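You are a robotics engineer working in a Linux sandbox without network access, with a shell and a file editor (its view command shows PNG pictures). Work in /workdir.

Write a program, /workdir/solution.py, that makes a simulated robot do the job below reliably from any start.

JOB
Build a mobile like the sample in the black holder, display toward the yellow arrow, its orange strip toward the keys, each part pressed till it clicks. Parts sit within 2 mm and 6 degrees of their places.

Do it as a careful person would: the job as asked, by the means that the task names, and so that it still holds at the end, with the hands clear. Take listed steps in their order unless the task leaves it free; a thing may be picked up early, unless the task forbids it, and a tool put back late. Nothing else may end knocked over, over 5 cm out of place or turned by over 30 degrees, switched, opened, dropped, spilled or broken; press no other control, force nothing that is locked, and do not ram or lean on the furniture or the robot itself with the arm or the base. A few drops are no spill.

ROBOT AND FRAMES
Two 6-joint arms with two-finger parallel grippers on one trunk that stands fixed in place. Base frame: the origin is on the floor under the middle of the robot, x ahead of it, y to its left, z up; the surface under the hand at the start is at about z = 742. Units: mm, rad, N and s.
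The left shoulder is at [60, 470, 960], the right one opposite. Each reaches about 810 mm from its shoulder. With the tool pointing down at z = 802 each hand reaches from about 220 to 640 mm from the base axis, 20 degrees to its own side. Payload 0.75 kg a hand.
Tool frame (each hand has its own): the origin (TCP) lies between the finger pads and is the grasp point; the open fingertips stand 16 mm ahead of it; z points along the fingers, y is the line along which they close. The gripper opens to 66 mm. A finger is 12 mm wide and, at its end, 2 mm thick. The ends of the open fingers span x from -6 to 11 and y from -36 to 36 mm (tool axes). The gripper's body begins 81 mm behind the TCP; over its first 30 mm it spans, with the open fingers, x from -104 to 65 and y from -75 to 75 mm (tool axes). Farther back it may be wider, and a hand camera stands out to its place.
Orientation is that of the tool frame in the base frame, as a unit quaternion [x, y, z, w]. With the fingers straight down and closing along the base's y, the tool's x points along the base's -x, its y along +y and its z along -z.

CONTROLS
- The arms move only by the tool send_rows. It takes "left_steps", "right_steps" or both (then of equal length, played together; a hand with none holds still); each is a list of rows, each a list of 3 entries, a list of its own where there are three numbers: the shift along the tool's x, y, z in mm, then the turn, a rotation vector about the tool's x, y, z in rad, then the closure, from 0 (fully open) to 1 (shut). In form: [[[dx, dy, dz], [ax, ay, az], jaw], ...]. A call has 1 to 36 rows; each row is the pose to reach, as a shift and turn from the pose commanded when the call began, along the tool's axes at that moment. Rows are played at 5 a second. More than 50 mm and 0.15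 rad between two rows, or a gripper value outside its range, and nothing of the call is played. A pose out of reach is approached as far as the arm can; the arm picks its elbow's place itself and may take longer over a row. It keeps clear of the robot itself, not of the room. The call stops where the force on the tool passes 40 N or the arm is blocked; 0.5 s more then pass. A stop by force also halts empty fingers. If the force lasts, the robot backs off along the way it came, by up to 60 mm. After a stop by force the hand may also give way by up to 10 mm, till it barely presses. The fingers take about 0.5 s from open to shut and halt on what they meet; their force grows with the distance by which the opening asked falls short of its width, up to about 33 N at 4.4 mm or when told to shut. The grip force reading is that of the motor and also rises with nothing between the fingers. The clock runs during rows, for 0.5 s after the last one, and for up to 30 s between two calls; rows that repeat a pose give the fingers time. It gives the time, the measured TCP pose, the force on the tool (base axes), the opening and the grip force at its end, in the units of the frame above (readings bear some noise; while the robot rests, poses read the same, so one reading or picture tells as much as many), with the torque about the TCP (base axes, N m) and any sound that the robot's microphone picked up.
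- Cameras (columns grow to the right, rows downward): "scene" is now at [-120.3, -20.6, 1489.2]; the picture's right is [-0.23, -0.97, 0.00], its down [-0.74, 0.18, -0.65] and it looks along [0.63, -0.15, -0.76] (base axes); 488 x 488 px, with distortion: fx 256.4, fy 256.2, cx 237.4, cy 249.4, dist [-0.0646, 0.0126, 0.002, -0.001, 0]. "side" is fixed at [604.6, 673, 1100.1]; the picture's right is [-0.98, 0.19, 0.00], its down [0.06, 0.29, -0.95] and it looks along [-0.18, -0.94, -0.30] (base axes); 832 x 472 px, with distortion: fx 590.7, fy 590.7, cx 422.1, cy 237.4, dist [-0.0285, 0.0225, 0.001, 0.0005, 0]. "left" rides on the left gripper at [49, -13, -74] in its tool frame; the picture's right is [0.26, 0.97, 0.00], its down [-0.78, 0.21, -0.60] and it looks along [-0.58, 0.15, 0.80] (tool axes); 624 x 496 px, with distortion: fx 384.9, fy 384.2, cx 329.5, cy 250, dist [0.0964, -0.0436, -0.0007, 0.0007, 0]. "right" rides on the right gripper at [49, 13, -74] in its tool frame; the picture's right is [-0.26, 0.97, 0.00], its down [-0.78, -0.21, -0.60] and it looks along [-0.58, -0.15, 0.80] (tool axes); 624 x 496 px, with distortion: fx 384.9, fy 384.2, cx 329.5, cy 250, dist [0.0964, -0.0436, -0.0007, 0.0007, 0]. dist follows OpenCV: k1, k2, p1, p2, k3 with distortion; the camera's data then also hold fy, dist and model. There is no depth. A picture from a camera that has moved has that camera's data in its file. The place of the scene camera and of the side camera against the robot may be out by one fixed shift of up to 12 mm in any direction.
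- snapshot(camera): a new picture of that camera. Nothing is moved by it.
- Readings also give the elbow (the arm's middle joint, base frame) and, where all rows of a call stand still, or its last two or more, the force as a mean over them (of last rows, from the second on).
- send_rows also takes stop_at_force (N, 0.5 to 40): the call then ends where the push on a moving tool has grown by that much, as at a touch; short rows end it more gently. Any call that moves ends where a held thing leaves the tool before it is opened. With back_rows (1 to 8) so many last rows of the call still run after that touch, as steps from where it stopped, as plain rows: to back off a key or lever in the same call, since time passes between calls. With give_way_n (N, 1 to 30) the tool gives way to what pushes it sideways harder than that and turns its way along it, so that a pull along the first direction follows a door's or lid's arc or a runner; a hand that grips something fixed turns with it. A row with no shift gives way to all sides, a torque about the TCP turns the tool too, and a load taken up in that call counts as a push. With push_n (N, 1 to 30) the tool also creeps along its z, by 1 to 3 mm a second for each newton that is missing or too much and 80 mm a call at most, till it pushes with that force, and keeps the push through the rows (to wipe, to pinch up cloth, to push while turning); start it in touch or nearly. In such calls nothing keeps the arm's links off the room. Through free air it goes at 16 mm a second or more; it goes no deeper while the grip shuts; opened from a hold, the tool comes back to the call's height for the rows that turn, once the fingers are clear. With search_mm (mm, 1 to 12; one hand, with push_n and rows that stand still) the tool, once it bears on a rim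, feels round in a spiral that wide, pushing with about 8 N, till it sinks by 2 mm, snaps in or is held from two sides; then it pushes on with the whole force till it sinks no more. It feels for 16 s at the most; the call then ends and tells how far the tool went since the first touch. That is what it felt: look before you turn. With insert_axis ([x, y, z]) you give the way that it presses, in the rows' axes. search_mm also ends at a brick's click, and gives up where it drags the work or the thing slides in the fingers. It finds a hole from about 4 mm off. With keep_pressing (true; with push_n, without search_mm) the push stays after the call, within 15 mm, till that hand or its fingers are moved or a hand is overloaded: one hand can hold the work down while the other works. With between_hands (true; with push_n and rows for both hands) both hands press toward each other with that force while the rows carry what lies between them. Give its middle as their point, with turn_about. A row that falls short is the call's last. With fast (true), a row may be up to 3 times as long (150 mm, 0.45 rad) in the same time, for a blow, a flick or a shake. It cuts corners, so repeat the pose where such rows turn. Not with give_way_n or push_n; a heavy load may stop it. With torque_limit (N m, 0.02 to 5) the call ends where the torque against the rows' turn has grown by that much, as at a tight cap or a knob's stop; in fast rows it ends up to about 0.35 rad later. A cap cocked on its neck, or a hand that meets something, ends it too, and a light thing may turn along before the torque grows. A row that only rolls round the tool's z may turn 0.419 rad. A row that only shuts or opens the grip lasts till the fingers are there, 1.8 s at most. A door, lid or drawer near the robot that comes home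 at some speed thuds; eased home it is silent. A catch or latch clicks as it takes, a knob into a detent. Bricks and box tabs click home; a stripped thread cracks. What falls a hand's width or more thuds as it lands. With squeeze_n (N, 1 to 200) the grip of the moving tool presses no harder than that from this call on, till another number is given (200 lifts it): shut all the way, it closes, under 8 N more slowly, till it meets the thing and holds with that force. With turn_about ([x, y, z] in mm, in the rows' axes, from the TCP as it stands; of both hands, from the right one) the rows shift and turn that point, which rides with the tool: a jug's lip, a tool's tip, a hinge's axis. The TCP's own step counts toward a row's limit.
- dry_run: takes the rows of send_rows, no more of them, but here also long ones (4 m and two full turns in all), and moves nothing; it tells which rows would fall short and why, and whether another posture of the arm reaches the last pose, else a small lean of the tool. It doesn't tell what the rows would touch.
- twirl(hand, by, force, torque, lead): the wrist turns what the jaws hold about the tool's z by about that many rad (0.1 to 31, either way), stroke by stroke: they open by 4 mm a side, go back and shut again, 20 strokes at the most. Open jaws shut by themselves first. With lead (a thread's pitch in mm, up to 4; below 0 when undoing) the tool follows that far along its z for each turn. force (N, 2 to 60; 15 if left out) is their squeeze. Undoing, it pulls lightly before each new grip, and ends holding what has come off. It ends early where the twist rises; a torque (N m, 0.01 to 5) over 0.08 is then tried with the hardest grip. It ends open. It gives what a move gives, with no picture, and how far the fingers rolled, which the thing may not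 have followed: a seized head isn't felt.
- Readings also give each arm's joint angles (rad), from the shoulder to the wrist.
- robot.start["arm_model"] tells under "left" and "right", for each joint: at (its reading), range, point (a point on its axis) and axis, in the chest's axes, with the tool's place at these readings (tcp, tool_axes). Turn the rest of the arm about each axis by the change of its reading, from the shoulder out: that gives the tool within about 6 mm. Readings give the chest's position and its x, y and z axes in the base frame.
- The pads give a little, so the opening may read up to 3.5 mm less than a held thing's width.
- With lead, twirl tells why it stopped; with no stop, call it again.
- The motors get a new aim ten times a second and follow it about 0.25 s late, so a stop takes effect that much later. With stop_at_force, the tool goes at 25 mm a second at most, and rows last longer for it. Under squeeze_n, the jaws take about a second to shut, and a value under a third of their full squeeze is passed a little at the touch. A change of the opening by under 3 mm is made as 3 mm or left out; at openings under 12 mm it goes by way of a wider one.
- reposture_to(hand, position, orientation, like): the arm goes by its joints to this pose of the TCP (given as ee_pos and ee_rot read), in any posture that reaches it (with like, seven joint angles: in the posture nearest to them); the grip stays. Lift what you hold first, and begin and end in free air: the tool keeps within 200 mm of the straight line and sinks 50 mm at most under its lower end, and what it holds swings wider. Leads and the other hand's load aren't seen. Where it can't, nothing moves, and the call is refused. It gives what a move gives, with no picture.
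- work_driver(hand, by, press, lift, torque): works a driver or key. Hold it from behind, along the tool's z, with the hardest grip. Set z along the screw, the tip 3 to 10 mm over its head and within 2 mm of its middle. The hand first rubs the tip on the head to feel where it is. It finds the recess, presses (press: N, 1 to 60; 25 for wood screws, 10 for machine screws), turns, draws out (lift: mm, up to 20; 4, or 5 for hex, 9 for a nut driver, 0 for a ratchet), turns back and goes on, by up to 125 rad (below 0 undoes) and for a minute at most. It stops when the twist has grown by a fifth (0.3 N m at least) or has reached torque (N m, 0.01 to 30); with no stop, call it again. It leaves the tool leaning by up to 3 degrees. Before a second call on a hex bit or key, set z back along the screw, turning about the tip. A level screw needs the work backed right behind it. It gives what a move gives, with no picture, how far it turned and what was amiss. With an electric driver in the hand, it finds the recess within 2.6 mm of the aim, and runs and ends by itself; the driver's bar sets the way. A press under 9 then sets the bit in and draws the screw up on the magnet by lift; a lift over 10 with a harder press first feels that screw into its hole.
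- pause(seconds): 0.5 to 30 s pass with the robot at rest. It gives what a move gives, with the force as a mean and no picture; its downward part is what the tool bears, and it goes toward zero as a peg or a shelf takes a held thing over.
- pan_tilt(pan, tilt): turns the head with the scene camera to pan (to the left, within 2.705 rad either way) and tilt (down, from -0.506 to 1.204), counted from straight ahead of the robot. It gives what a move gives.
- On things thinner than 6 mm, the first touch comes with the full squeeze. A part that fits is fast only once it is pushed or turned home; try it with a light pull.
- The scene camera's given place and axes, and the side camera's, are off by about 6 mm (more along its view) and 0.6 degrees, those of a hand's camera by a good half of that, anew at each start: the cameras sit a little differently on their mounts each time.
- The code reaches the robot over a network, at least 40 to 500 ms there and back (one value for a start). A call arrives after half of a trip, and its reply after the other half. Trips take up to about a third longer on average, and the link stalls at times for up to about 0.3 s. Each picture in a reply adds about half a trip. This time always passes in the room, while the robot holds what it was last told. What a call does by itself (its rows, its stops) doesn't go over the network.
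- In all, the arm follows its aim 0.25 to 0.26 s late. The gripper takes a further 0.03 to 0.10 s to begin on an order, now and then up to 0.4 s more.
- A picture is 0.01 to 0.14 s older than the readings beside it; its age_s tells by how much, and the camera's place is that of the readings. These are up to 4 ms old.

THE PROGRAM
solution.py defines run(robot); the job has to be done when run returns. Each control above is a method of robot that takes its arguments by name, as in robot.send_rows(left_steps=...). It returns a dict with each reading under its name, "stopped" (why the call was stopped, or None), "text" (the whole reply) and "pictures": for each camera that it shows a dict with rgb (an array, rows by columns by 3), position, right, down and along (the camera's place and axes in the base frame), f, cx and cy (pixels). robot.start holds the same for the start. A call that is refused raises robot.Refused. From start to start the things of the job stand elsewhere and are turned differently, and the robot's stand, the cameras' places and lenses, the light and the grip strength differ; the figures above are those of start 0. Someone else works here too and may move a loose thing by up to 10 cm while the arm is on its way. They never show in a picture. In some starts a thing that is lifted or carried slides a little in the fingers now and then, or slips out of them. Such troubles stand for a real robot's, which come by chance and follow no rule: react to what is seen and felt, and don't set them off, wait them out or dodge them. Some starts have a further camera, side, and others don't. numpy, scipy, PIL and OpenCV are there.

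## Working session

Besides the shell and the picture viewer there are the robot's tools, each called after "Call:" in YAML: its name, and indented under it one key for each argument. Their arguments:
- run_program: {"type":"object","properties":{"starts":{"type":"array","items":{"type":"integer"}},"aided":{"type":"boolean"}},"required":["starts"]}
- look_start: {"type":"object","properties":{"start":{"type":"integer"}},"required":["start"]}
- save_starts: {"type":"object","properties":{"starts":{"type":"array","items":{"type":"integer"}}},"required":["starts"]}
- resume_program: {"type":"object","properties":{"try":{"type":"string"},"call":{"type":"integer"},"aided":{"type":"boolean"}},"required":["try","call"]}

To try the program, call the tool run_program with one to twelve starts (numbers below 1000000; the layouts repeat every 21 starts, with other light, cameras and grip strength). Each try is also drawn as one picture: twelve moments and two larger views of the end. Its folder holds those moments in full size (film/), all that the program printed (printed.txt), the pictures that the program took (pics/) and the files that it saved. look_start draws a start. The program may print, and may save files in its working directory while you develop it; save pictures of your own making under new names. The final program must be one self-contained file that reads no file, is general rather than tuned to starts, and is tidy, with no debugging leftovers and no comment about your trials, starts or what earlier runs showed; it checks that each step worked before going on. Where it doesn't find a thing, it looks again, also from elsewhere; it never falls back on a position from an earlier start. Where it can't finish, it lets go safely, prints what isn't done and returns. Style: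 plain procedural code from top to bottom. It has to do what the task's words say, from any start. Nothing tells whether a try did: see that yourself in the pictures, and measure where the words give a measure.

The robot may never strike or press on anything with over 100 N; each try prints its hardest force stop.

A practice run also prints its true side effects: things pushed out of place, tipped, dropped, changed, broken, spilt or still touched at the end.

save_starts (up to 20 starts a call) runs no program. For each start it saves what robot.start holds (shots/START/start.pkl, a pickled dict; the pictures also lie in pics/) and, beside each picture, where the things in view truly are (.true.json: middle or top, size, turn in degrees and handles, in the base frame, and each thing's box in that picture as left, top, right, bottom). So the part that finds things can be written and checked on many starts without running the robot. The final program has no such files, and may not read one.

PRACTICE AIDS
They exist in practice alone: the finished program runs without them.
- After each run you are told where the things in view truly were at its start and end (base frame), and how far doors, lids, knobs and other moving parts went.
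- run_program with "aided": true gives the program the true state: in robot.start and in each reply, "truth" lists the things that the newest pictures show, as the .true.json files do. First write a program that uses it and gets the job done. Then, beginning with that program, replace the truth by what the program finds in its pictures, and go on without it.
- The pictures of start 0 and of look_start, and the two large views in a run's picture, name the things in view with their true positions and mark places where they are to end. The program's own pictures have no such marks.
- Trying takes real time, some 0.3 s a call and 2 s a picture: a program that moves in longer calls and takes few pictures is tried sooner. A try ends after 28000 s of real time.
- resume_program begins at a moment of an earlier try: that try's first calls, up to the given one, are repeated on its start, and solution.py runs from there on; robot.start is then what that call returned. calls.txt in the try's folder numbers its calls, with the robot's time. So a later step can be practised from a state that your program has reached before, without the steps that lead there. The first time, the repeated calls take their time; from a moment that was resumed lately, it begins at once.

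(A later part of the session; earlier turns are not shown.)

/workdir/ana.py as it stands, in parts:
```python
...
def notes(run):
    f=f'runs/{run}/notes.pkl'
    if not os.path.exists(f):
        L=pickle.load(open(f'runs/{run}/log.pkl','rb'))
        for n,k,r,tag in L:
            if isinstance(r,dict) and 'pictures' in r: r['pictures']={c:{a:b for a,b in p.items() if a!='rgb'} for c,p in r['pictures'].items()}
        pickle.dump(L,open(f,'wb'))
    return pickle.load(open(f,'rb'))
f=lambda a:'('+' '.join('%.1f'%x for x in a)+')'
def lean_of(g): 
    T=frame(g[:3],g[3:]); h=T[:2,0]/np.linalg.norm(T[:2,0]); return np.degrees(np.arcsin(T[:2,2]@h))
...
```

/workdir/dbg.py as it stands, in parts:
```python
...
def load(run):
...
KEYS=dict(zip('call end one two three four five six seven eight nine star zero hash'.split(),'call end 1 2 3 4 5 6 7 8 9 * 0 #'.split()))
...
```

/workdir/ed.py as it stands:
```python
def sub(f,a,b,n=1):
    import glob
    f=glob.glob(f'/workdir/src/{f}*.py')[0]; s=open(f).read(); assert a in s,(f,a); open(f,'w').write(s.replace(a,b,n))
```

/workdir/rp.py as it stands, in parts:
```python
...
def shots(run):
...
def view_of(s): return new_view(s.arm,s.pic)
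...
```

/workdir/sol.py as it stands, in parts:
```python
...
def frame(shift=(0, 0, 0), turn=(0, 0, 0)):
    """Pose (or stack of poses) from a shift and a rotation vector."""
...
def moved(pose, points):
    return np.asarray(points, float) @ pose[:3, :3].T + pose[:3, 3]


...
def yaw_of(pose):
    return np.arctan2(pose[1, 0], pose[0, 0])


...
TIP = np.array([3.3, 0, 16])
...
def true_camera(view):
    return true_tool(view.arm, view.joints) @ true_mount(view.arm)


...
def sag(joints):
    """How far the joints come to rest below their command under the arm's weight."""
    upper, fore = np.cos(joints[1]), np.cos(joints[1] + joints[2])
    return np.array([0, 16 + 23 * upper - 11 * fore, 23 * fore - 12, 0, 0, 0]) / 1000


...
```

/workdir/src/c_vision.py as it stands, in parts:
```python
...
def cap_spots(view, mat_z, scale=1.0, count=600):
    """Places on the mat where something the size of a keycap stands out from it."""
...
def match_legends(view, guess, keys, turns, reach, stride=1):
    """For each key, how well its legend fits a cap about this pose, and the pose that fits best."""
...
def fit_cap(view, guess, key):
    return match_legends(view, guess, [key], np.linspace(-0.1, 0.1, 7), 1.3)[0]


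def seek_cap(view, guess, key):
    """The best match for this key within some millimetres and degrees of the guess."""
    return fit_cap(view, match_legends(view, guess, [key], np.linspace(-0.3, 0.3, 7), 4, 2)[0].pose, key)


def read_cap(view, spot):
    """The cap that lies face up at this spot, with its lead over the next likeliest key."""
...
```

```bash
cd /workdir && python - <<'EOF'
from ed import sub
sub('c','np.c_[x ** 0, x, y, x * x]','np.c_[x ** 0, x, y, x * x, x * y, y * y]')
sub('c','''def read_cap(view, spot):
    """The cap that lies face up at this spot, with its lead over the next likeliest key."""
    rough = match_legends(view, frame(spot), list(KEY_PLACES), np.radians(np.arange(0, 360, 8)), 4, 2)
    best, second = sorted((fit_cap(view, match.pose, match.key) for match in rough[:4]),
                          key=lambda match: -match.score)[:2]
    best.lead = best.score - second.score
    return best
''','''def read_cap(view, spot):
    """The best match for a cap that lies face up at this spot."""
    rough = match_legends(view, frame(spot), list(KEY_PLACES), np.radians(np.arange(0, 360, 8)), 4, 2)
    return max((seek_cap(view, match.pose @ frame(turn=Z * turn), match.key) for match in rough[:4] for turn in (0, np.pi)),
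               key=lambda match: match.score)


def convinces(view, match, least):
    """Whether a match scores this much and clearly beats the other keys and every key turned round."""
    return match.score > least and all(
        rival.score < match.score - 0.025 for turn in (0, np.pi)
        for rival in match_legends(view, match.pose @ frame(turn=Z * turn), list(KEY_PLACES), (-0.05, 0, 0.05), 2.3)
        if turn or rival.key != match.key)
''')
sub('f','match.pose, match.score > 0.7','match.pose, convinces(view, match, 0.75)')
sub('f','''            if match.score > 0.85:
                matches[part.name]''','''            if convinces(view, match, 0.85):
                matches[part.name]''')
sub('f','if match.score > 0.87 and match.lead > 0.025 and match.key in open_keys:','if match.key in open_keys and convinces(view, match, 0.87):')
EOF
cat > t51.py <<'EOF'
from rp import *
M=pickle.load(open('tmp/mat.pkl','rb'))[:150]+[s for s in shots('025_start20') if s.i in (39,45,54,303,743)]
good=[];bad=[];false=[];t0=time.time();n=0
for s in M:
    v=view_of(s); cam=true_camera(v); T={KEYS[t['name'].split()[0]]:t for t in s.truth or [] if 'keycap' in t['name']}
    for spot in cap_spots(v,s.mat_z):
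        if np.linalg.norm(spot-cam[:3,3])>350: continue
        m=read_cap(v,spot); ok=convinces(v,m,0.5); n+=1
        near=[k for k,t in T.items() if np.hypot(*(spot[:2]-t['centre'][:2]))<18 and t['centre'][2]<750]
        if near:
            right=m.key in near and abs((np.degrees(yaw_of(m.pose))-T[m.key]['yaw']+180)%360-180)<10
            (good if right else bad).append((round(m.score,3),ok,s.run,s.i,m.key,near))
        else: false.append((round(m.score,3),ok,s.run,s.i,m.key,spot.round()))
print(n,(time.time()-t0)/n)
print(len(good),np.percentile([g[0] for g in good],[0,1,5,50]),'not convincing',[g for g in good if not g[1]])
print('bad',sorted(bad,key=lambda x:-x[0])[:8]); print('false',len(false),*sorted(false,key=lambda x:-x[0])[:12],sep='\n')
EOF
OPENBLAS_NUM_THREADS=1 python t51.py
```

```text
731 0.1713642760927798
291 [0.84 0.92 0.94 0.97] not convincing [(0.843, False, '025_start16', 43, '2', ['2'])]
bad []
false
440
(0.912, True, '025_start2', 287, 'call', array([479.,  -8., 743.]))
(0.87, True, '025_start2', 287, 'end', array([480., -44., 743.]))
(0.861, True, '025_start11', 45, 'end', array([415., 101., 742.]))
(0.848, False, '025_start4', 590, 'end', array([440., 121., 743.]))
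(0.847, False, '025_start20', 982, 'end', array([539.,   3., 743.]))
(0.839, True, '025_start4', 92, 'call', array([635., 214., 743.]))
(0.837, False, '025_start4', 77, 'end', array([573., 268., 743.]))
(0.836, False, '025_start16', 22, 'end', array([322., -50., 743.]))
(0.836, False, '025_start4', 602, 'end', array([485., 131., 743.]))
(0.835, False, '025_start4', 590, 'end', array([433., 140., 743.]))
(0.834, True, '025_start4', 498, 'end', array([440., 123., 744.]))
(0.83, False, '025_start4', 498, 'call', array([433., 143., 744.]))
```

```bash
cd /workdir && python - <<'EOF'
from ed import sub
sub('f','convinces(view, match, 0.87)','convinces(view, match, 0.89)')
EOF
cat > t52.py <<'EOF'
# state trace relative to the plan's goal: run, first call, last call
from ana import *
run=sys.argv[1]; a,b=int(sys.argv[2]),int(sys.argv[3]); goal=None; i=0; plan=None
for n,k,r,tag in notes(run)[1:]:
    if isinstance(r,dict) and 'text' in r: i+=1; last=r; continue
    if n=='plan': plan=r; goal=r[6]@frame(r[5][:3],r[5][3:])
    if n=='observe' and plan and plan[0] in r[4]: p=r[4][plan[0]]; goal=frame(p[:3],Z*p[3])@frame(plan[5][:3],plan[5][3:])
    if not a<=i<=b: continue
    if n=='state':
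        h,T,q,c,ld=r
        print(i,h[0],'tip-goal',f(moved(T,TIP)-moved(goal,TIP)),'yaw %.1f'%np.degrees(yaw_of(T@np.linalg.inv(goal))),'q',np.round(q,2).tolist(),'cmd-q',np.round((c+sag(q)-q)*1000).astype(int).tolist(),'F',last[h+'_ft_force'],'w',last[h+'_width'])
    elif n=='plan': print('   plan',r[0],r[1],r[2],'h%.0f l%.0f cost %.2f'%(np.degrees(r[3]),lean_of(r[5]),r[4]),f(r[6][:3,3]))
    elif n in('grip','set_in','lies','touch','push','known'): print('  ',n,str(r)[:150])
EOF
for s in 14 16 17 18 13 0 4; do echo == $s; python ana.py 025_start$s | grep -E -B0 "^@[0-9]+ \S+ \S+ h[0-9]+ l-?[0-9]+$|w0\.[0-9]|STOP" | cut -c1-200; done
```

```text
== 14
@662 0 r~ h90 l32
@681 0 r~ h90 l41
--
@813 # r! h90 l14 grip(1.4 0.8 1.4)w14.1 STOP stopped in row 14 (right hand): the held thing left the tool; the commanded pose is now the measured one
== 16
@491 5 r! h90 l20
== 17
@86 display l! h0 l20 grip(-0.4 0.9 -0.7)w0.0
--
@143 call r! h180 l8
== 18
@520 6 r~ h0 l41
== 13
@365 2 r! h180 l20
--
@509 5 r! h270 l3
== 0
@738 * r! h180 l14 grip(-0.6 -2.2 -3.6)w0.0
@750 * r! h180 l14
== 4
@329 2 l~ h270 l-48
@339 2 l~ h270 l-48
@347 2 l~ h270 l-48
@352 2 l~ h270 l-48
@358 2 l~ h270 l-48
@363 2 l~ h270 l-48
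@373 2 l~ h270 l-48
@378 2 l~ h270 l-48
@384 2 l~ h270 l-48
@390 2 l~ h270 l-48
@396 2 l~ h270 l-48
@402 2 l~ h270 l-48
@408 2 l~ h270 l-48
@414 2 l~ h270 l-48
@420 2 l~ h270 l-48
@426 2 l~ h270 l-48
@432 2 l~ h270 l-48
@435 3 l! h90 l26 grip(-1.2 0.5 -4.4)w0.0
@448 3 l! h90 l32
@450 3 l! h90 l32
@466 3 l! h90 l26 STOP stopped in row 3 (left hand): the held thing left the tool; the commanded pose is now the measured one
@480 3 l! h90 l32
@482 3 l! h90 l32 grip(0.6 -0.4 0.5)w13.6 STOP stopped in row 11 (left hand): the held thing left the tool; the commanded pose is now the measured one
--
@564 4 l! h180 l8 grip(-1.4 0.5 -0.3)w10.1 STOP stopped in row 8 (left hand): the held thing left the tool; the commanded pose is now the measured one
--
@1103 2 l~ h270 l-48
@1112 2 l~ h270 l-48
@1118 2 l~ h270 l-48
@1124 2 l~ h270 l-48
@1130 2 l~ h270 l-48
@1136 2 l~ h270 l-48
@1142 2 l~ h270 l-48
@1148 2 l~ h270 l-48
@1154 2 l~ h270 l-48
@1160 2 l~ h270 l-48
@1166 2 l~ h270 l-48
@1176 2 l~ h270 l-48
@1181 2 l~ h270 l-48
@1187 2 l~ h270 l-48
@1193 2 l~ h270 l-48
@1199 2 l~ h270 l-48
```

```bash
cd /workdir && (python t52.py 025_start14 662 715; python t52.py 025_start16 491 506;  python t52.py 025_start17 86 101; python t52.py 025_start17 143 155; python t52.py 025_start18 520 537; python t52.py 025_start13 365 380; python t52.py 025_start13 509 523; python t52.py 025_start0 738 765) | cut -c1-210
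```

```text
662 r tip-goal (3.6 3.7 33.7) yaw 0.0 q [1.11, -0.56, 0.94, -0.12, 0.92, -2.84] cmd-q [0, -11, -14, 5, 12, -8] F [0.4, 0.2, -1.9] w 66.1
   plan 0 right False h90 l32 cost 1.02 (223.6 -11.5 741.8)
663 r tip-goal (90.9 37.6 38.0) yaw -153.9 q [1.08, -0.59, 1.04, 0.07, 0.93, -1.89] cmd-q [-4, -13, 4, 2, 3, 13] F [4.5, 6.5, -2.4] w 66.1
664 r tip-goal (56.9 20.4 36.7) yaw 137.0 q [1.06, -0.64, 1.15, 0.27, 0.94, -0.85] cmd-q [-8, 4, 5, 8, 4, 1] F [1.0, 2.5, -0.6] w 66.1
665 r tip-goal (26.5 9.4 41.4) yaw 56.2 q [1.02, -0.67, 1.25, 0.47, 0.96, 0.16] cmd-q [-5, -16, 15, 10, -4, 3] F [2.9, 4.6, -3.3] w 66.1
666 r tip-goal (0.3 -0.5 36.8) yaw 0.2 q [0.99, -0.68, 1.36, 0.65, 0.97, 1.12] cmd-q [-1, 17, -4, 5, 2, 2] F [-1.2, -2.1, 0.6] w 66.1
   known ('0', 0.9820594191551208, array([ 0.5, -0.2,  0. ,  0. ,  0. , -0. ]), np.float64(144.75701614043248))
668 r tip-goal (2.1 2.2 12.8) yaw 0.5 q [0.99, -0.63, 1.34, 0.67, 0.93, 1.08] cmd-q [-3, 16, -2, 13, -3, -6] F [-2.2, -3.4, 1.6] w 30.0
669 r tip-goal (1.2 1.5 9.5) yaw 0.0 q [0.99, -0.62, 1.34, 0.68, 0.93, 1.08] cmd-q [-3, 16, -2, 8, 2, 2] F [-1.6, -3.2, 1.0] w 30.0
670 r tip-goal (-0.2 -0.2 6.0) yaw 0.1 q [0.99, -0.61, 1.34, 0.68, 0.94, 1.08] cmd-q [-2, 15, -1, 8, -3, 1] F [-3.3, -3.8, 2.1] w 30.0
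671 r tip-goal (-0.6 -1.0 2.2) yaw -0.1 q [0.99, -0.6, 1.34, 0.68, 0.93, 1.08] cmd-q [-2, 15, -2, 10, -6, -4] F [-3.7, -3.1, 2.0] w 30.0
672 r tip-goal (0.6 1.1 0.8) yaw -0.5 q [0.99, -0.6, 1.34, 0.69, 0.92, 1.08] cmd-q [-1, 14, -1, 4, -2, -6] F [-2.1, -2.6, 2.2] w 30.0
673 r tip-goal (0.8 1.0 0.7) yaw -0.1 q [0.99, -0.6, 1.34, 0.69, 0.92, 1.07] cmd-q [-1, 15, 1, 5, -1, -7] F [-1.4, -2.6, 0.5] w 30.0
674 r tip-goal (0.9 1.3 0.5) yaw 0.0 q [0.99, -0.6, 1.34, 0.69, 0.92, 1.07] cmd-q [-2, 16, 1, 4, 5, -3] F [0.3, -0.8, 2.2] w 30.0
675 r tip-goal (-0.0 -0.8 0.5) yaw 0.3 q [0.99, -0.6, 1.34, 0.68, 0.93, 1.07] cmd-q [-2, 3, -2, 6, 4, 1] F [0.3, -1.4, -1.3] w 30.0
676 r tip-goal (0.3 0.7 0.9) yaw 0.0 q [0.99, -0.6, 1.34, 0.68, 0.92, 1.07] cmd-q [-2, 4, 1, 7, 4, 0] F [0.1, 1.7, -0.3] w 30.0
677 r tip-goal (0.3 0.7 0.9) yaw 0.0 q [0.99, -0.6, 1.34, 0.68, 0.92, 1.07] cmd-q [-2, 5, 1, 6, 5, 2] F [0.6, 1.3, -1.2] w 30.0
678 r tip-goal (-0.0 0.5 1.0) yaw -0.1 q [0.99, -0.6, 1.34, 0.69, 0.92, 1.07] cmd-q [-2, 7, -1, 1, 6, 4] F [-0.1, -0.5, 0.4] w 30.0
679 r tip-goal (-0.1 0.1 1.5) yaw -0.1 q [0.99, -0.6, 1.34, 0.68, 0.93, 1.08] cmd-q [-2, 1, 3, 6, -1, -4] F [1.4, 1.2, -1.5] w 33.8
680 r tip-goal (-0.6 -1.4 13.8) yaw -0.2 q [0.99, -0.63, 1.35, 0.67, 0.95, 1.1] cmd-q [0, -10, 4, -1, 6, 6] F [3.3, 4.2, -4.0] w 33.8
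681 r tip-goal (1.4 0.8 36.8) yaw 0.0 q [0.99, -0.67, 1.33, 0.65, 0.99, 1.14] cmd-q [0, -11, -3, 4, 0, 3] F [-0.1, -0.4, -2.8] w 66.1
   plan 0 right False h90 l41 cost 0.97 (223.8 -11.4 741.5)
682 r tip-goal (-0.6 1.8 37.2) yaw 0.2 q [0.94, -0.71, 1.49, 0.93, 0.88, 1.01] cmd-q [-5, 15, 2, 4, 3, -3] F [-0.4, -0.6, 1.5] w 66.1
   known ('0', 0.9856843948364258, array([ 0.1, -0. ,  0. ,  0. ,  0. , -0. ]), np.float64(144.31711528861095))
684 r tip-goal (1.8 1.4 11.3) yaw 0.3 q [0.94, -0.64, 1.48, 0.97, 0.84, 0.94] cmd-q [-3, 15, -8, 4, 2, 4] F [-1.6, -2.5, 1.0] w 27.0
685 r tip-goal (0.9 0.3 8.5) yaw 0.2 q [0.94, -0.64, 1.48, 0.97, 0.85, 0.95] cmd-q [-3, 16, -7, 6, 2, 6] F [-2.4, -3.2, 1.9] w 27.0
686 r tip-goal (-0.1 0.7 4.9) yaw -0.3 q [0.94, -0.63, 1.48, 0.98, 0.85, 0.95] cmd-q [-3, 14, -5, 3, -1, 1] F [-2.7, -3.0, 2.3] w 27.0
687 r tip-goal (-0.2 0.0 1.6) yaw -0.2 q [0.94, -0.62, 1.48, 0.99, 0.84, 0.94] cmd-q [-3, 15, -7, 1, -1, -2] F [-2.0, -1.5, 2.6] w 27.0
688 r tip-goal (-0.2 -0.1 0.9) yaw -0.1 q [0.94, -0.62, 1.48, 0.99, 0.84, 0.94] cmd-q [-3, 16, -7, 4, -2, -9] F [-2.1, -1.2, 1.9] w 27.0
689 r tip-goal (1.3 0.3 0.3) yaw -0.0 q [0.94, -0.62, 1.48, 0.99, 0.83, 0.93] cmd-q [-3, 18, -7, 6, 5, -7] F [-1.3, -1.6, 2.2] w 27.0
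690 r tip-goal (0.1 0.3 0.9) yaw 0.2 q [0.94, -0.62, 1.48, 0.99, 0.84, 0.93] cmd-q [-3, 1, -5, 4, 1, -4] F [0.4, 0.7, -1.7] w 27.0
691 r tip-goal (0.3 0.4 1.1) yaw 0.2 q [0.94, -0.62, 1.48, 0.99, 0.84, 0.93] cmd-q [-3, 2, -5, 6, 1, 0] F [0.5, 0.6, 0.0] w 27.0
692 r tip-goal (0.4 0.1 1.0) yaw 0.2 q [0.94, -0.62, 1.48, 0.98, 0.84, 0.93] cmd-q [-3, 4, -4, 8, 0, 2] F [-1.6, -0.6, -0.8] w 27.0
693 r tip-goal (0.5 0.2 1.1) yaw 0.2 q [0.94, -0.62, 1.48, 0.98, 0.84, 0.93] cmd-q [-3, 6, -4, 10, 0, 4] F [-0.2, -0.5, -1.2] w 27.0
694 r tip-goal (0.6 0.3 1.2) yaw -0.3 q [0.94, -0.62, 1.48, 0.99, 0.84, 0.94] cmd-q [-2, 8, -4, 10, 1, -2] F [-0.5, -1.6, -0.8] w 27.0
695 r tip-goal (0.7 1.5 2.1) yaw -0.7 q [0.94, -0.62, 1.48, 0.99, 0.84, 0.94] cmd-q [-2, 2, -4, 2, 1, -1] F [0.1, 0.3, -1.2] w 31.2
696 r tip-goal (-0.2 -0.4 15.7) yaw -0.5 q [0.94, -0.66, 1.49, 0.97, 0.85, 0.97] cmd-q [0, -7, 4, 3, 2, 3] F [2.8, 2.9, -3.1] w 31.2
697 r tip-goal (0.8 1.0 37.1) yaw -0.7 q [0.94, -0.7, 1.49, 0.94, 0.88, 1.02] cmd-q [-1, -8, -5, 0, 4, 4] F [0.7, 1.1, -4.1] w 66.1
   plan 0 right False h90 l32 cost 1.06 (223.9 -11.4 741.5)
698 r tip-goal (1.5 -1.1 35.6) yaw 0.1 q [0.99, -0.68, 1.36, 0.66, 0.96, 1.11] cmd-q [2, 15, -6, 2, 6, 7] F [-1.7, -2.4, 1.5] w 66.1
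   known ('0', 0.9814584851264954, array([ 0.2,  0.1,  0. ,  0. ,  0. , -0. ]), np.float64(143.41503961912082))
700 r tip-goal (3.1 2.0 12.3) yaw 0.1 q [0.99, -0.62, 1.34, 0.68, 0.93, 1.08] cmd-q [6, 13, -1, 7, -4, -6] F [-2.7, -5.0, 2.0] w 30.0
701 r tip-goal (1.1 1.0 8.9) yaw 0.1 q [0.99, -0.62, 1.34, 0.68, 0.93, 1.08] cmd-q [5, 14, -1, 9, 0, -3] F [-2.0, -3.6, 1.4] w 30.0
702 r tip-goal (0.8 1.5 6.8) yaw 0.0 q [0.99, -0.61, 1.34, 0.69, 0.93, 1.08] cmd-q [4, 17, 0, 10, 3, -3] F [-0.8, -2.5, 1.7] w 30.0
703 r tip-goal (-1.0 -0.5 2.2) yaw -0.1 q [0.99, -0.6, 1.34, 0.69, 0.93, 1.08] cmd-q [3, 16, -2, 8, 2, -4] F [-2.4, -3.9, 2.1] w 30.0
704 r tip-goal (0.5 0.8 1.6) yaw -0.3 q [0.99, -0.6, 1.34, 0.69, 0.92, 1.08] cmd-q [3, 17, -1, 7, 2, -8] F [-1.0, -0.9, 2.3] w 30.0
705 r tip-goal (0.0 1.1 0.9) yaw 0.0 q [0.99, -0.6, 1.34, 0.69, 0.92, 1.07] cmd-q [3, 17, 0, 3, 3, -4] F [-1.0, -0.4, 2.8] w 30.0
706 r tip-goal (0.2 1.3 0.7) yaw 0.1 q [0.99, -0.6, 1.34, 0.69, 0.92, 1.07] cmd-q [3, 18, 0, -2, 8, 4] F [0.8, 0.7, 1.7] w 30.0
707 r tip-goal (-1.1 -1.8 -2.2) yaw 0.3 q [0.99, -0.59, 1.34, 0.68, 0.92, 1.07] cmd-q [3, 13, -2, 1, 4, 7] F [-1.9, -3.1, 1.9] w 30.0
708 r tip-goal (0.6 -0.3 -2.5) yaw -0.2 q [0.99, -0.59, 1.34, 0.68, 0.91, 1.08] cmd-q [3, 2, -1, 5, 7, 0] F [1.0, 0.2, -1.4] w 30.0
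709 r tip-goal (0.3 0.3 -2.3) yaw -0.5 q [0.99, -0.59, 1.34, 0.69, 0.91, 1.08] cmd-q [3, 2, -2, 1, 8, -1] F [1.2, 3.4, 1.3] w 14.8
   grip ('0', array([-0.6,  0.3,  2.5,  0. ]), array([-0.3, -0.3,  2.3,  0. ]), 14.8, np.float64(29.67679008956936))
710 r tip-goal (-0.2 -2.1 32.0) yaw -0.3 q [0.99, -0.68, 1.36, 0.65, 0.96, 1.13] cmd-q [0, -6, 1, 3, 5, 7] F [2.8, 4.2, -2.7] w 14.8
711 r tip-goal (78.1 -25.8 34.8) yaw 67.3 q [0.99, -0.71, 1.29, 0.21, 0.9, 0.21] cmd-q [-5, 15, -6, 5, -4, -17] F [-2.8, -3.4, 1.6] w 14.4
712 r tip-goal (176.4 -42.9 39.2) yaw 153.2 q [0.98, -0.66, 1.2, -0.28, 0.83, -0.87] cmd-q [-4, 10, 2, -6, -9, 0] F [-3.3, -4.7, 0.5] w 14.4
713 r tip-goal (244.9 -45.4 37.4) yaw -149.4 q [0.97, -0.58, 1.15, -0.69, 0.76, -1.74] cmd-q [-2, 7, 2, 3, 1, -9] F [0.7, 1.3, -0.1] w 14.4
715 r tip-goal (243.8 -47.8 6.3) yaw -139.8 q [0.94, -0.57, 1.24, -0.74, 0.58, -1.82] cmd-q [-4, 18, 1, 0, 3, -10] F [-0.6, 0.6, 0.5] w 14.4
491 r tip-goal (0.9 0.4 33.7) yaw 0.1 q [1.09, -0.52, 0.88, -0.12, 0.88, -2.86] cmd-q [1, -13, -2, -1, -9, -4] F [1.5, 1.9, -2.9] w 65.9
   plan 5 right True h90 l20 cost 0.12 (462.7 -24.3 742.6)
492 r tip-goal (-64.2 58.9 49.9) yaw -118.7 q [1.0, -0.53, 0.92, -0.06, 0.84, -1.08] cmd-q [-4, -16, 12, 3, -4, 7] F [4.0, 7.7, -0.9] w 65.9
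493 r tip-goal (-33.4 28.4 40.1) yaw 105.8 q [0.9, -0.54, 0.98, 0.02, 0.79, 1.09] cmd-q [-3, -4, 14, -3, -9, 5] F [3.2, 3.8, -1.4] w 65.9
494 r tip-goal (-4.3 -2.1 28.9) yaw 0.1 q [0.82, -0.55, 1.04, 0.07, 0.75, 2.87] cmd-q [-2, -5, -8, -2, -4, 1] F [-0.9, -0.9, -1.8] w 65.9
   known ('5', 0.9788737297058105, array([ 0.1, -0.1,  0. ,  0. ,  0. ,  0. ]), np.float64(129.36754973728864))
   known ('7', 0.9763697385787964, array([ 0.2,  0. ,  0. ,  0. ,  0. , -0. ]), np.float64(137.5561601626131))
496 r tip-goal (0.2 1.7 12.9) yaw 0.2 q [0.82, -0.51, 1.03, 0.08, 0.7, 2.86] cmd-q [-4, 15, -6, 0, -6, -1] F [-4.3, -4.0, 1.6] w 27.0
497 r tip-goal (0.5 1.2 10.0) yaw 0.3 q [0.82, -0.51, 1.03, 0.08, 0.7, 2.86] cmd-q [-3, 15, -4, -8, -4, 11] F [-4.4, -5.0, 1.2] w 27.0
498 r tip-goal (1.5 0.4 7.3) yaw -0.4 q [0.82, -0.5, 1.03, 0.07, 0.69, 2.88] cmd-q [-3, 16, -5, -1, 1, 0] F [-2.1, -2.5, 0.7] w 27.0
499 r tip-goal (0.3 -0.9 2.8) yaw -0.4 q [0.82, -0.49, 1.03, 0.07, 0.69, 2.88] cmd-q [-3, 15, -5, 4, -1, -10] F [-4.5, -4.4, 0.8] w 27.0
500 r tip-goal (-1.1 -0.3 -0.2) yaw 0.2 q [0.82, -0.49, 1.03, 0.08, 0.69, 2.86] cmd-q [-3, 13, -5, -1, -5, -4] F [-4.8, -3.8, 2.2] w 27.0
501 r tip-goal (1.3 2.0 1.7) yaw 0.3 q [0.82, -0.49, 1.02, 0.08, 0.68, 2.86] cmd-q [-3, 2, -1, -3, 2, 3] F [1.2, 2.2, -0.2] w 27.0
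502 r tip-goal (0.5 0.3 1.1) yaw 0.3 q [0.82, -0.49, 1.02, 0.08, 0.69, 2.86] cmd-q [-2, 3, -2, -6, 2, 11] F [-0.1, 0.3, 1.2] w 27.0
503 r tip-goal (0.7 0.3 1.2) yaw -0.2 q [0.82, -0.49, 1.02, 0.08, 0.69, 2.87] cmd-q [-3, 4, -2, -2, 3, 5] F [0.5, 0.3, 0.6] w 27.0
504 r tip-goal (-0.3 -0.5 0.7) yaw -0.2 q [0.82, -0.49, 1.02, 0.08, 0.69, 2.87] cmd-q [-2, 5, 1, -4, -4, 1] F [-1.6, -2.4, -0.2] w 27.0
505 r tip-goal (0.2 -0.0 1.0) yaw -0.2 q [0.82, -0.49, 1.02, 0.08, 0.69, 2.87] cmd-q [-2, 6, 0, -2, -3, -4] F [-2.0, -1.6, 0.6] w 27.0
506 r tip-goal (1.0 0.4 1.3) yaw -0.2 q [0.82, -0.49, 1.02, 0.08, 0.69, 2.87] cmd-q [-2, 7, 3, 0, -4, -9] F [3.0, 2.1, -0.7] w 27.0
   known ('6', 0.9693304896354675, array([0.3, 0.5, 0. , 0. , 0. , 0. ]), np.float64(218.79813097642884))
   lies ('body', 0, array([ 0.1,  0.1, -0.1,  0. ,  0. , -0. ]))
   plan display left True h0 l20 cost 0.12 (503.7 107.5 754.3)
87 l tip-goal (-87.6 -99.2 37.9) yaw 127.4 q [-0.98, -0.53, 0.9, 0.19, 1.01, 0.71] cmd-q [4, -16, 7, -3, 0, -9] F [4.0, -6.8, -1.8] w 64.0
88 l tip-goal (-61.3 -66.9 29.4) yaw -145.5 q [-0.87, -0.57, 1.0, 0.06, 0.91, -0.52] cmd-q [5, 0, 10, -5, -4, -5] F [2.7, -3.1, -0.5] w 64.0
89 l tip-goal (-30.8 -34.0 28.1) yaw -67.0 q [-0.75, -0.61, 1.1, -0.07, 0.81, -1.76] cmd-q [5, -15, 10, -2, -7, -2] F [5.8, -5.8, -1.9] w 64.0
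90 l tip-goal (-2.0 -0.3 31.4) yaw -0.3 q [-0.65, -0.65, 1.18, -0.18, 0.72, -2.79] cmd-q [3, -5, -2, -3, 2, -1] F [3.4, -2.9, -1.7] w 64.0
   known ('#', 0.9690635800361633, array([-0.3, -0.4,  0. ,  0. ,  0. , -0. ]), np.float64(177.26492106799355))
92 l tip-goal (-3.0 0.2 9.6) yaw -0.3 q [-0.65, -0.62, 1.2, -0.2, 0.67, -2.77] cmd-q [5, 17, -1, 2, -1, -1] F [-2.8, 0.7, 1.1] w 52.0
93 l tip-goal (-0.6 0.9 6.3) yaw -0.2 q [-0.65, -0.61, 1.2, -0.18, 0.65, -2.77] cmd-q [5, 17, 0, -3, -5, -1] F [-1.8, 1.4, 2.1] w 52.0
94 l tip-goal (0.6 0.7 2.4) yaw 0.3 q [-0.65, -0.6, 1.2, -0.19, 0.64, -2.77] cmd-q [3, 17, 0, -1, -3, 1] F [-0.7, 0.3, 2.1] w 52.0
95 l tip-goal (0.4 0.7 0.9) yaw 0.3 q [-0.65, -0.6, 1.2, -0.19, 0.64, -2.77] cmd-q [3, 17, -1, -7, -2, 10] F [-1.6, 0.5, 1.8] w 52.0
96 l tip-goal (0.0 -1.0 0.4) yaw -0.2 q [-0.65, -0.59, 1.2, -0.2, 0.63, -2.76] cmd-q [4, 17, 0, 0, -1, 1] F [-1.4, 0.0, 1.6] w 52.0
97 l tip-goal (-0.5 0.9 -0.3) yaw -0.0 q [-0.65, -0.6, 1.2, -0.2, 0.64, -2.76] cmd-q [3, 2, -1, -1, -4, 1] F [-0.1, 0.9, -0.5] w 52.0
98 l tip-goal (0.8 -0.5 0.4) yaw 0.1 q [-0.65, -0.59, 1.2, -0.2, 0.63, -2.76] cmd-q [3, 2, -1, -2, 0, 2] F [3.3, -2.3, -1.5] w 52.0
99 l tip-goal (0.4 -0.9 0.7) yaw -0.1 q [-0.65, -0.6, 1.2, -0.2, 0.63, -2.76] cmd-q [3, 3, -1, 1, 0, -2] F [1.0, -0.1, -0.4] w 0.0
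   grip ('display', array([-0.8,  0.5, -0.4, -0. ]), array([-0.4,  0.9, -0.7,  0. ]), 0.0, np.float64(52.0))
100 l tip-goal (-0.6 -0.2 11.5) yaw -0.2 q [-0.65, -0.62, 1.2, -0.2, 0.66, -2.76] cmd-q [0, -16, -4, 4, -2, -8] F [0.6, 0.0, -2.5] w 0.0
101 l tip-goal (0.6 -0.4 33.8) yaw 0.0 q [-0.65, -0.66, 1.19, -0.19, 0.71, -2.78] cmd-q [-2, -15, -5, 1, -3, -3] F [0.5, -0.3, -3.3] w 65.8
   plan display left True h0 l20 cost 0.29 (503.4 107.7 754.4)
143 l tip-goal (-0.2 -2.2 32.5) yaw 0.4 q [-0.87, -0.49, 0.83, -0.29, 0.97, -2.35] cmd-q [2, -15, -6, -1, 0, -2] F [1.2, -0.4, -3.1] w 65.8
   plan call right True h180 l8 cost 0.00 (403.4 -174.0 743.5)
144 l tip-goal (41.4 359.6 176.8) yaw -81.7 q [-0.57, -1.02, 1.3, -0.17, 1.16, -1.36] cmd-q [1, -15, 8, 1, 4, 2] F [5.1, -3.2, -1.0] w 65.8
145 l tip-goal (-71.6 574.0 241.6) yaw -128.0 q [-0.25, -1.6, 1.8, -0.03, 1.38, -0.28] cmd-q [3, -10, 8, -3, 1, 10] F [2.5, -1.3, 1.5] w 65.8
146 r tip-goal (-1.4 -115.6 150.9) yaw -60.6 q [0.53, -1.17, 1.61, -0.11, 1.17, -0.57] cmd-q [4, 10, -9, -1, -3, -8] F [-3.1, -2.9, 1.1] w 66.0
147 r tip-goal (2.1 -0.6 39.3) yaw -0.4 q [0.77, -0.8, 1.44, -0.19, 0.98, -1.32] cmd-q [3, 9, 1, 2, -3, -5] F [-1.5, -2.2, 0.8] w 66.0
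   known ('call', 0.9560912847518921, array([ 0.2, -0.3,  0. ,  0. ,  0. , -0. ]), np.float64(138.76681535874135))
   known ('3', 0.9614683389663696, array([-0.5,  0.3,  0. ,  0. ,  0. , -0. ]), np.float64(168.69932218502564))
   known ('8', 0.9666483402252197, array([-0.2,  0. ,  0. ,  0. ,  0. , -0. ]), np.float64(200.54201794668455))
149 r tip-goal (-0.1 -1.7 9.0) yaw -0.2 q [0.77, -0.73, 1.45, -0.19, 0.92, -1.31] cmd-q [7, 11, 9, -6, -6, 8] F [-0.6, 0.2, 1.9] w 23.1
150 r tip-goal (-0.9 -1.4 6.3) yaw -0.0 q [0.78, -0.73, 1.45, -0.19, 0.91, -1.31] cmd-q [5, 13, 7, -1, -11, 4] F [-0.1, -1.8, 1.4] w 23.1
151 r tip-goal (1.0 1.2 4.0) yaw 0.0 q [0.78, -0.72, 1.45, -0.19, 0.89, -1.3] cmd-q [4, 16, 7, 0, -5, 1] F [0.6, 0.5, 1.3] w 23.1
152 r tip-goal (0.5 1.2 1.8) yaw 0.1 q [0.78, -0.72, 1.46, -0.19, 0.88, -1.3] cmd-q [4, 21, -1, 0, 9, 2] F [2.2, 0.3, 3.0] w 23.1
153 r tip-goal (-0.6 0.1 1.0) yaw 0.1 q [0.78, -0.72, 1.45, -0.19, 0.89, -1.3] cmd-q [4, -1, 2, 0, 0, 2] F [0.6, -0.4, -2.0] w 27.2
154 r tip-goal (-1.4 0.8 15.2) yaw -0.2 q [0.78, -0.75, 1.45, -0.18, 0.92, -1.31] cmd-q [0, -9, -7, -3, 2, -6] F [-1.0, 0.1, -2.7] w 27.2
155 r tip-goal (-0.6 1.2 35.8) yaw 0.4 q [0.78, -0.79, 1.45, -0.18, 0.96, -1.33] cmd-q [-1, -10, -11, 0, 6, -1] F [0.0, -0.4, -3.3] w 66.0
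   plan call right True h90 l14 cost 0.12 (403.5 -173.9 743.3)
520 r tip-goal (2.7 2.3 36.2) yaw -1.4 q [0.88, -0.5, 0.81, -0.05, 1.03, 0.09] cmd-q [4, -7, -13, -6, 7, 4] F [1.4, 1.0, -2.9] w 66.0
   plan 6 right False h0 l41 cost 0.76 (614.9 -75.5 742.0)
521 r tip-goal (-84.7 44.4 49.2) yaw 71.0 q [0.68, -0.43, 0.76, 0.31, 0.87, 1.14] cmd-q [-4, 8, -6, 10, -5, 1] F [-4.5, -3.6, -0.4] w 66.0
522 r tip-goal (-0.6 1.6 42.3) yaw 0.1 q [0.51, -0.35, 0.73, 0.64, 0.72, 2.06] cmd-q [-3, 14, -3, 7, -4, -9] F [1.5, 1.9, 0.2] w 66.0
   known ('6', 0.9714581370353699, array([-0.2, -0.2,  0. ,  0. ,  0. ,  0. ]), np.float64(156.65185218622133))
524 r tip-goal (1.0 1.1 15.0) yaw 0.1 q [0.51, -0.29, 0.71, 0.67, 0.69, 2.02] cmd-q [-5, 19, -8, 9, -5, -11] F [-6.4, -2.5, 1.7] w 23.1
525 r tip-goal (1.4 0.8 12.8) yaw 0.2 q [0.51, -0.28, 0.71, 0.67, 0.69, 2.01] cmd-q [-4, 18, -7, -1, -1, 3] F [-6.9, -2.3, 2.0] w 23.1
526 r tip-goal (0.5 -0.1 9.2) yaw 0.2 q [0.51, -0.27, 0.69, 0.66, 0.7, 2.02] cmd-q [-4, 14, 6, 15, -12, -9] F [-7.5, -3.2, 2.1] w 23.1
527 r tip-goal (2.5 0.7 9.5) yaw -0.6 q [0.51, -0.27, 0.7, 0.68, 0.69, 2.02] cmd-q [-3, 20, 1, 2, -1, -5] F [1.0, 1.3, 1.7] w 23.1
528 r tip-goal (-1.2 -1.1 2.6) yaw 0.2 q [0.51, -0.27, 0.7, 0.67, 0.7, 2.02] cmd-q [-3, 16, 1, 9, -6, -8] F [-1.0, -0.7, 1.6] w 23.1
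529 r tip-goal (1.2 0.1 4.0) yaw -0.2 q [0.51, -0.27, 0.7, 0.69, 0.68, 2.0] cmd-q [-2, 22, -3, 4, 0, -5] F [-1.3, -0.5, 2.4] w 23.1
530 r tip-goal (-1.0 0.3 -0.4) yaw 0.0 q [0.51, -0.26, 0.7, 0.69, 0.69, 2.0] cmd-q [-3, 19, -1, 3, -5, -8] F [-5.1, -2.4, 1.9] w 23.1
531 r tip-goal (1.9 -0.7 0.5) yaw -0.2 q [0.51, -0.26, 0.7, 0.69, 0.68, 2.0] cmd-q [-2, 3, -1, 6, 3, -7] F [4.9, 3.6, -1.6] w 23.1
532 r tip-goal (1.2 -0.3 -0.2) yaw -0.1 q [0.51, -0.26, 0.7, 0.69, 0.68, 1.99] cmd-q [-2, 1, -3, 3, 10, -3] F [5.8, 3.1, -1.8] w 23.1
533 r tip-goal (-2.3 0.0 -0.3) yaw 0.8 q [0.51, -0.26, 0.69, 0.69, 0.7, 1.99] cmd-q [-1, -1, 5, 11, -13, -7] F [-4.0, -3.2, 0.2] w 23.1
534 r tip-goal (1.3 0.6 1.6) yaw -0.2 q [0.51, -0.26, 0.7, 0.69, 0.68, 2.0] cmd-q [-1, 0, 4, 5, -3, 0] F [1.6, 0.7, -0.3] w 23.1
535 r tip-goal (2.3 0.5 2.0) yaw -0.5 q [0.51, -0.26, 0.7, 0.7, 0.68, 2.0] cmd-q [-1, 2, 3, 2, 2, -1] F [4.3, 2.1, -1.9] w 27.1
536 r tip-goal (-0.5 -0.4 11.8) yaw -0.1 q [0.51, -0.29, 0.72, 0.69, 0.7, 2.01] cmd-q [0, -11, 0, -8, 1, 16] F [7.5, 3.7, -4.4] w 27.1
537 r tip-goal (0.6 -1.2 31.5) yaw -0.3 q [0.5, -0.32, 0.72, 0.65, 0.72, 2.05] cmd-q [1, -16, -5, 4, -3, 3] F [0.8, 0.5, -3.5] w 66.0
   plan 6 right False h0 l41 cost 0.82 (615.0 -75.5 742.0)
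365 r tip-goal (0.3 3.4 33.6) yaw 0.0 q [0.82, -0.63, 1.06, 0.06, 1.05, 2.27] cmd-q [0, -9, -18, -3, 10, 8] F [-0.6, 0.3, -2.7] w 65.9
   plan 2 right True h180 l20 cost 0.12 (559.2 -106.5 743.5)
366 r tip-goal (-91.4 32.6 56.5) yaw 177.0 q [0.78, -0.59, 0.98, -0.05, 1.01, 0.59] cmd-q [-2, 19, -18, -8, 3, -2] F [-5.2, -5.1, 0.4] w 65.9
367 r tip-goal (-32.6 14.6 58.9) yaw -68.9 q [0.74, -0.54, 0.89, -0.19, 0.96, -1.2] cmd-q [-4, 16, -12, -2, 3, -5] F [-6.1, -6.0, 0.8] w 65.9
368 r tip-goal (0.3 1.6 41.4) yaw -0.2 q [0.71, -0.47, 0.84, -0.29, 0.93, -2.48] cmd-q [-1, 16, -13, -2, 12, -6] F [-2.1, -1.4, 0.2] w 65.9
   known ('2', 0.9420164227485657, array([ 0.3,  0.1,  0. ,  0. ,  0. , -0. ]), np.float64(145.04954778512462))
370 r tip-goal (1.8 1.1 13.8) yaw -0.2 q [0.71, -0.42, 0.84, -0.3, 0.88, -2.46] cmd-q [0, 20, -17, 1, 9, -2] F [-3.4, -2.9, 0.9] w 23.9
371 r tip-goal (0.8 1.2 10.6) yaw -0.3 q [0.71, -0.41, 0.84, -0.3, 0.88, -2.46] cmd-q [0, 20, -15, -3, 13, -6] F [-3.4, -3.6, 1.0] w 23.9
372 r tip-goal (0.9 0.3 9.6) yaw -0.1 q [0.71, -0.41, 0.84, -0.3, 0.88, -2.47] cmd-q [1, 25, -17, -1, 14, -9] F [-1.8, -0.7, 0.9] w 23.9
373 r tip-goal (0.1 -0.2 5.9) yaw 0.3 q [0.71, -0.41, 0.84, -0.3, 0.88, -2.47] cmd-q [0, 23, -15, 2, 11, -5] F [-2.8, -2.0, 1.6] w 23.9
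374 r tip-goal (-1.6 -1.1 -0.7) yaw 0.1 q [0.71, -0.4, 0.84, -0.3, 0.88, -2.47] cmd-q [1, 20, -16, -5, 7, 2] F [-6.0, -5.7, 1.0] w 23.9
375 r tip-goal (-0.3 1.0 0.4) yaw 0.2 q [0.71, -0.4, 0.84, -0.3, 0.87, -2.47] cmd-q [0, 2, -15, -8, 8, 7] F [0.1, 0.1, -1.1] w 23.9
376 r tip-goal (1.1 0.4 1.1) yaw -0.0 q [0.71, -0.4, 0.84, -0.3, 0.86, -2.46] cmd-q [0, 2, -15, -4, 12, 4] F [1.8, 1.6, -2.4] w 23.9
377 r tip-goal (0.7 -0.9 0.7) yaw -0.2 q [0.71, -0.39, 0.83, -0.31, 0.88, -2.46] cmd-q [0, 1, -11, 2, 5, -1] F [-1.7, -1.9, -0.4] w 23.9
378 r tip-goal (0.8 -0.6 1.1) yaw -0.3 q [0.71, -0.39, 0.83, -0.3, 0.87, -2.46] cmd-q [1, 2, -10, 5, 3, -8] F [0.0, 0.5, -0.2] w 23.9
379 r tip-goal (-0.4 1.5 1.1) yaw 0.1 q [0.71, -0.4, 0.84, -0.29, 0.87, -2.47] cmd-q [0, 4, -11, -2, 6, -4] F [0.3, 0.7, -1.1] w 23.9
380 r tip-goal (-0.1 1.2 1.3) yaw 0.2 q [0.71, -0.4, 0.84, -0.3, 0.87, -2.47] cmd-q [0, 6, -11, -5, 8, 0] F [-1.7, -0.8, -1.2] w 23.9
509 r tip-goal (2.8 -0.4 33.6) yaw 0.0 q [0.92, -0.65, 1.09, -0.17, 1.05, -2.23] cmd-q [-2, -8, -17, 6, 7, -12] F [0.8, 0.7, -3.4] w 66.0
   plan 5 right True h270 l3 cost 0.00 (306.1 -6.1 743.6)
510 r tip-goal (55.6 -28.5 48.4) yaw 91.5 q [1.0, -0.61, 1.05, -0.08, 1.11, -0.48] cmd-q [6, 17, -10, 0, 2, 9] F [-3.8, -6.3, 1.7] w 66.0
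511 r tip-goal (2.3 -0.2 37.9) yaw 0.1 q [1.07, -0.58, 1.02, 0.01, 1.16, 1.15] cmd-q [4, 10, -9, 0, 11, 6] F [1.4, 2.6, 0.0] w 66.0
   known ('5', 0.9785420298576355, array([0., 0., 0., 0., 0., 0.]), np.float64(137.38773057471332))
   known ('8', 0.9470883011817932, array([0.3, 0. , 0. , 0. , 0. , 0. ]), np.float64(267.12049537673005))
513 r tip-goal (1.3 2.6 14.0) yaw -0.1 q [1.08, -0.53, 1.02, 0.01, 1.11, 1.16] cmd-q [3, 21, -8, 2, 6, 3] F [-0.3, -2.3, 2.1] w 27.0
514 r tip-goal (-0.2 0.8 10.2) yaw -0.0 q [1.08, -0.53, 1.02, 0.01, 1.11, 1.15] cmd-q [3, 20, -7, 0, 6, 4] F [-1.6, -2.8, 0.8] w 27.0
515 r tip-goal (0.6 1.1 7.9) yaw -0.1 q [1.08, -0.52, 1.02, 0.01, 1.11, 1.16] cmd-q [3, 21, -5, 1, 6, 0] F [0.4, -1.3, 1.6] w 27.0
516 r tip-goal (-0.4 -0.2 2.9) yaw -0.1 q [1.08, -0.51, 1.02, 0.01, 1.1, 1.16] cmd-q [3, 18, -6, -2, 7, 0] F [-0.1, -2.8, 1.4] w 27.0
517 r tip-goal (-0.6 -1.1 0.5) yaw -0.0 q [1.08, -0.51, 1.02, 0.01, 1.1, 1.16] cmd-q [2, 19, -8, 2, 4, -4] F [-1.4, -2.7, 0.9] w 27.0
518 r tip-goal (-0.4 -0.6 1.8) yaw 0.1 q [1.08, -0.51, 1.02, 0.01, 1.11, 1.15] cmd-q [3, 2, -2, 0, -6, -1] F [-2.2, -3.1, -0.9] w 27.0
519 r tip-goal (0.6 2.5 1.7) yaw -0.1 q [1.08, -0.51, 1.02, 0.01, 1.09, 1.15] cmd-q [3, 4, -2, -3, 3, -1] F [1.9, 3.0, -0.5] w 27.0
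520 r tip-goal (0.2 1.0 1.8) yaw 0.1 q [1.08, -0.51, 1.02, 0.01, 1.1, 1.15] cmd-q [2, 7, -4, -3, 5, 1] F [-0.9, -1.1, 0.4] w 27.0
521 r tip-goal (0.2 1.2 1.8) yaw 0.1 q [1.08, -0.51, 1.02, 0.01, 1.1, 1.15] cmd-q [2, 9, -3, -5, 6, 2] F [0.2, 1.4, 0.5] w 27.0
522 r tip-goal (0.2 0.7 1.8) yaw 0.1 q [1.08, -0.51, 1.02, 0.01, 1.1, 1.16] cmd-q [2, 12, -3, -5, 7, 4] F [-0.5, -0.7, -0.4] w 27.0
523 r tip-goal (0.3 0.8 1.7) yaw 0.1 q [1.08, -0.51, 1.02, 0.01, 1.1, 1.16] cmd-q [2, 14, -2, -6, 7, 6] F [0.2, 0.5, 0.6] w 27.0
738 r tip-goal (-27.7 -22.5 35.0) yaw 51.0 q [0.49, -0.59, 1.06, 0.18, 0.91, 2.25] cmd-q [2, -16, 3, 6, -8, 4] F [1.5, -0.3, -3.0] w 65.7
   plan * right True h180 l14 cost 0.04 (539.1 -179.2 741.9)
739 r tip-goal (-4.3 1.2 36.2) yaw 159.5 q [0.53, -0.59, 1.05, 0.07, 0.93, 1.1] cmd-q [5, 13, -8, -6, 1, -6] F [-6.1, -2.2, 0.8] w 65.7
740 r tip-goal (-4.2 -2.4 37.5) yaw -84.4 q [0.59, -0.58, 1.02, -0.12, 0.97, -0.69] cmd-q [4, -12, -8, -5, 0, -7] F [0.6, 0.5, -2.3] w 65.7
741 r tip-goal (3.2 1.5 41.7) yaw -0.5 q [0.63, -0.57, 1.0, -0.25, 0.99, -2.09] cmd-q [3, 11, 2, -4, 5, -5] F [2.9, 1.7, 0.1] w 65.7
   known ('*', 0.8884578943252563, array([0.2, 0.3, 0. , 0. , 0. , 0. ]), np.float64(153.66757884763516))
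743 r tip-goal (0.7 0.2 13.0) yaw 0.0 q [0.63, -0.53, 1.02, -0.27, 0.93, -2.09] cmd-q [4, 21, 1, 0, 6, 3] F [0.8, 0.9, 2.1] w 23.8
744 r tip-goal (-2.0 -0.4 7.2) yaw -0.3 q [0.63, -0.52, 1.03, -0.27, 0.93, -2.08] cmd-q [3, 19, -2, -4, 4, 0] F [-0.7, -1.0, 1.3] w 23.8
745 r tip-goal (-2.9 -2.0 1.1) yaw 0.0 q [0.63, -0.51, 1.03, -0.27, 0.93, -2.09] cmd-q [4, 15, -2, -7, -6, 5] F [-5.1, -3.7, 1.0] w 23.8
746 r tip-goal (1.0 0.7 0.1) yaw -0.0 q [0.64, -0.5, 1.02, -0.28, 0.9, -2.07] cmd-q [2, 13, 0, 0, 1, -2] F [-1.6, -1.3, 1.1] w 23.8
747 r tip-goal (-0.5 -0.8 -0.2) yaw -0.2 q [0.64, -0.5, 1.02, -0.28, 0.92, -2.07] cmd-q [2, 2, 0, 1, -5, -4] F [-4.8, -3.6, 1.2] w 23.8
748 r tip-goal (0.6 2.2 3.6) yaw 0.1 q [0.64, -0.51, 1.02, -0.28, 0.91, -2.08] cmd-q [-1, 7, 3, 0, -3, -1] F [0.6, -0.3, 0.4] w 0.0
   grip ('*', array([0.5, 0.8, 0.2, 0. ]), array([-0.6, -2.2, -3.6, -0. ]), 0.0, np.float64(23.4))
749 r tip-goal (1.4 3.1 16.7) yaw 0.3 q [0.64, -0.53, 1.01, -0.27, 0.94, -2.08] cmd-q [-1, -15, 1, 4, 2, -5] F [1.8, 1.5, -2.7] w 0.0
750 r tip-goal (0.1 2.1 37.0) yaw 0.5 q [0.64, -0.56, 1.01, -0.26, 0.98, -2.11] cmd-q [0, -14, 0, -3, -2, 6] F [0.9, 0.0, -2.8] w 65.9
   plan * right True h180 l14 cost 0.30 (538.8 -179.3 741.9)
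751 r tip-goal (0.5 1.3 37.3) yaw 0.2 q [0.63, -0.57, 1.01, -0.26, 0.98, -2.1] cmd-q [-1, 6, -4, 0, 7, 1] F [-2.3, -1.1, 0.0] w 65.9
   known ('*', 0.8493987321853638, array([ 0. , -3.8,  0. ,  0. ,  0. ,  0.3]), np.float64(149.64363770890932))
753 r tip-goal (-7.9 9.9 62.5) yaw -38.6 q [0.69, -0.45, 0.71, -0.33, 1.35, -1.41] cmd-q [3, 14, -12, -6, 11, 10] F [-2.1, -2.7, 0.1] w 65.9
   known ('*', 0.9422272443771362, array([ 0.1, -3.9,  0. ,  0. ,  0. ,  0.3]), np.float64(174.20551552146532))
   plan * right True h180 l14 cost 0.30 (540.1 -175.6 741.9)
755 r tip-goal (0.6 1.2 32.3) yaw -0.1 q [0.62, -0.58, 1.06, -0.2, 0.9, -2.44] cmd-q [0, -8, 6, -2, 3, -1] F [5.1, 3.7, -1.0] w 65.9
   known ('*', 0.8480007648468018, array([-0. ,  0.2,  0. ,  0. ,  0. ,  0. ]), np.float64(144.34064704430205))
757 r tip-goal (-26.2 -7.4 52.1) yaw 18.3 q [0.65, -0.82, 1.57, -0.6, 0.35, -2.33] cmd-q [1, -7, 5, -5, 1, 2] F [4.5, 3.1, -2.1] w 65.9
   known ('*', 0.9768060445785522, array([ 0.1, -0.4,  0. ,  0. ,  0. ,  0. ]), np.float64(167.9016482039276))
759 r tip-goal (0.2 1.0 40.9) yaw 0.1 q [0.62, -0.6, 1.08, -0.21, 0.89, -2.45] cmd-q [-1, 14, -8, 1, 4, 0] F [-5.5, -4.1, 1.6] w 65.9
760 r tip-goal (1.6 2.6 14.0) yaw -0.0 q [0.62, -0.55, 1.07, -0.21, 0.84, -2.43] cmd-q [-3, 18, -9, -5, 3, 5] F [-3.4, -3.5, 1.8] w 23.8
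761 r tip-goal (1.6 0.5 10.8) yaw -0.1 q [0.62, -0.54, 1.07, -0.22, 0.85, -2.43] cmd-q [-2, 16, -3, -6, -1, 6] F [-4.6, -3.0, 1.1] w 23.8
762 r tip-goal (-0.6 -0.5 6.6) yaw -0.1 q [0.62, -0.54, 1.07, -0.22, 0.85, -2.43] cmd-q [-3, 15, -5, -3, -3, 2] F [-6.5, -4.3, 1.7] w 23.8
763 r tip-goal (1.9 0.8 3.3) yaw 0.1 q [0.62, -0.53, 1.06, -0.22, 0.84, -2.43] cmd-q [-2, 13, -1, -3, 3, 4] F [0.6, 0.5, 0.0] w 23.8
764 r tip-goal (0.9 -0.2 3.2) yaw 0.1 q [0.62, -0.53, 1.06, -0.22, 0.84, -2.43] cmd-q [-3, 17, -1, 3, 0, 3] F [-2.0, -2.1, 1.8] w 23.8
765 r tip-goal (0.1 -0.0 1.4) yaw -0.1 q [0.62, -0.52, 1.06, -0.22, 0.84, -2.43] cmd-q [-2, 18, -1, 1, -1, 3] F [-3.3, -1.4, 2.2] w 23.8
```

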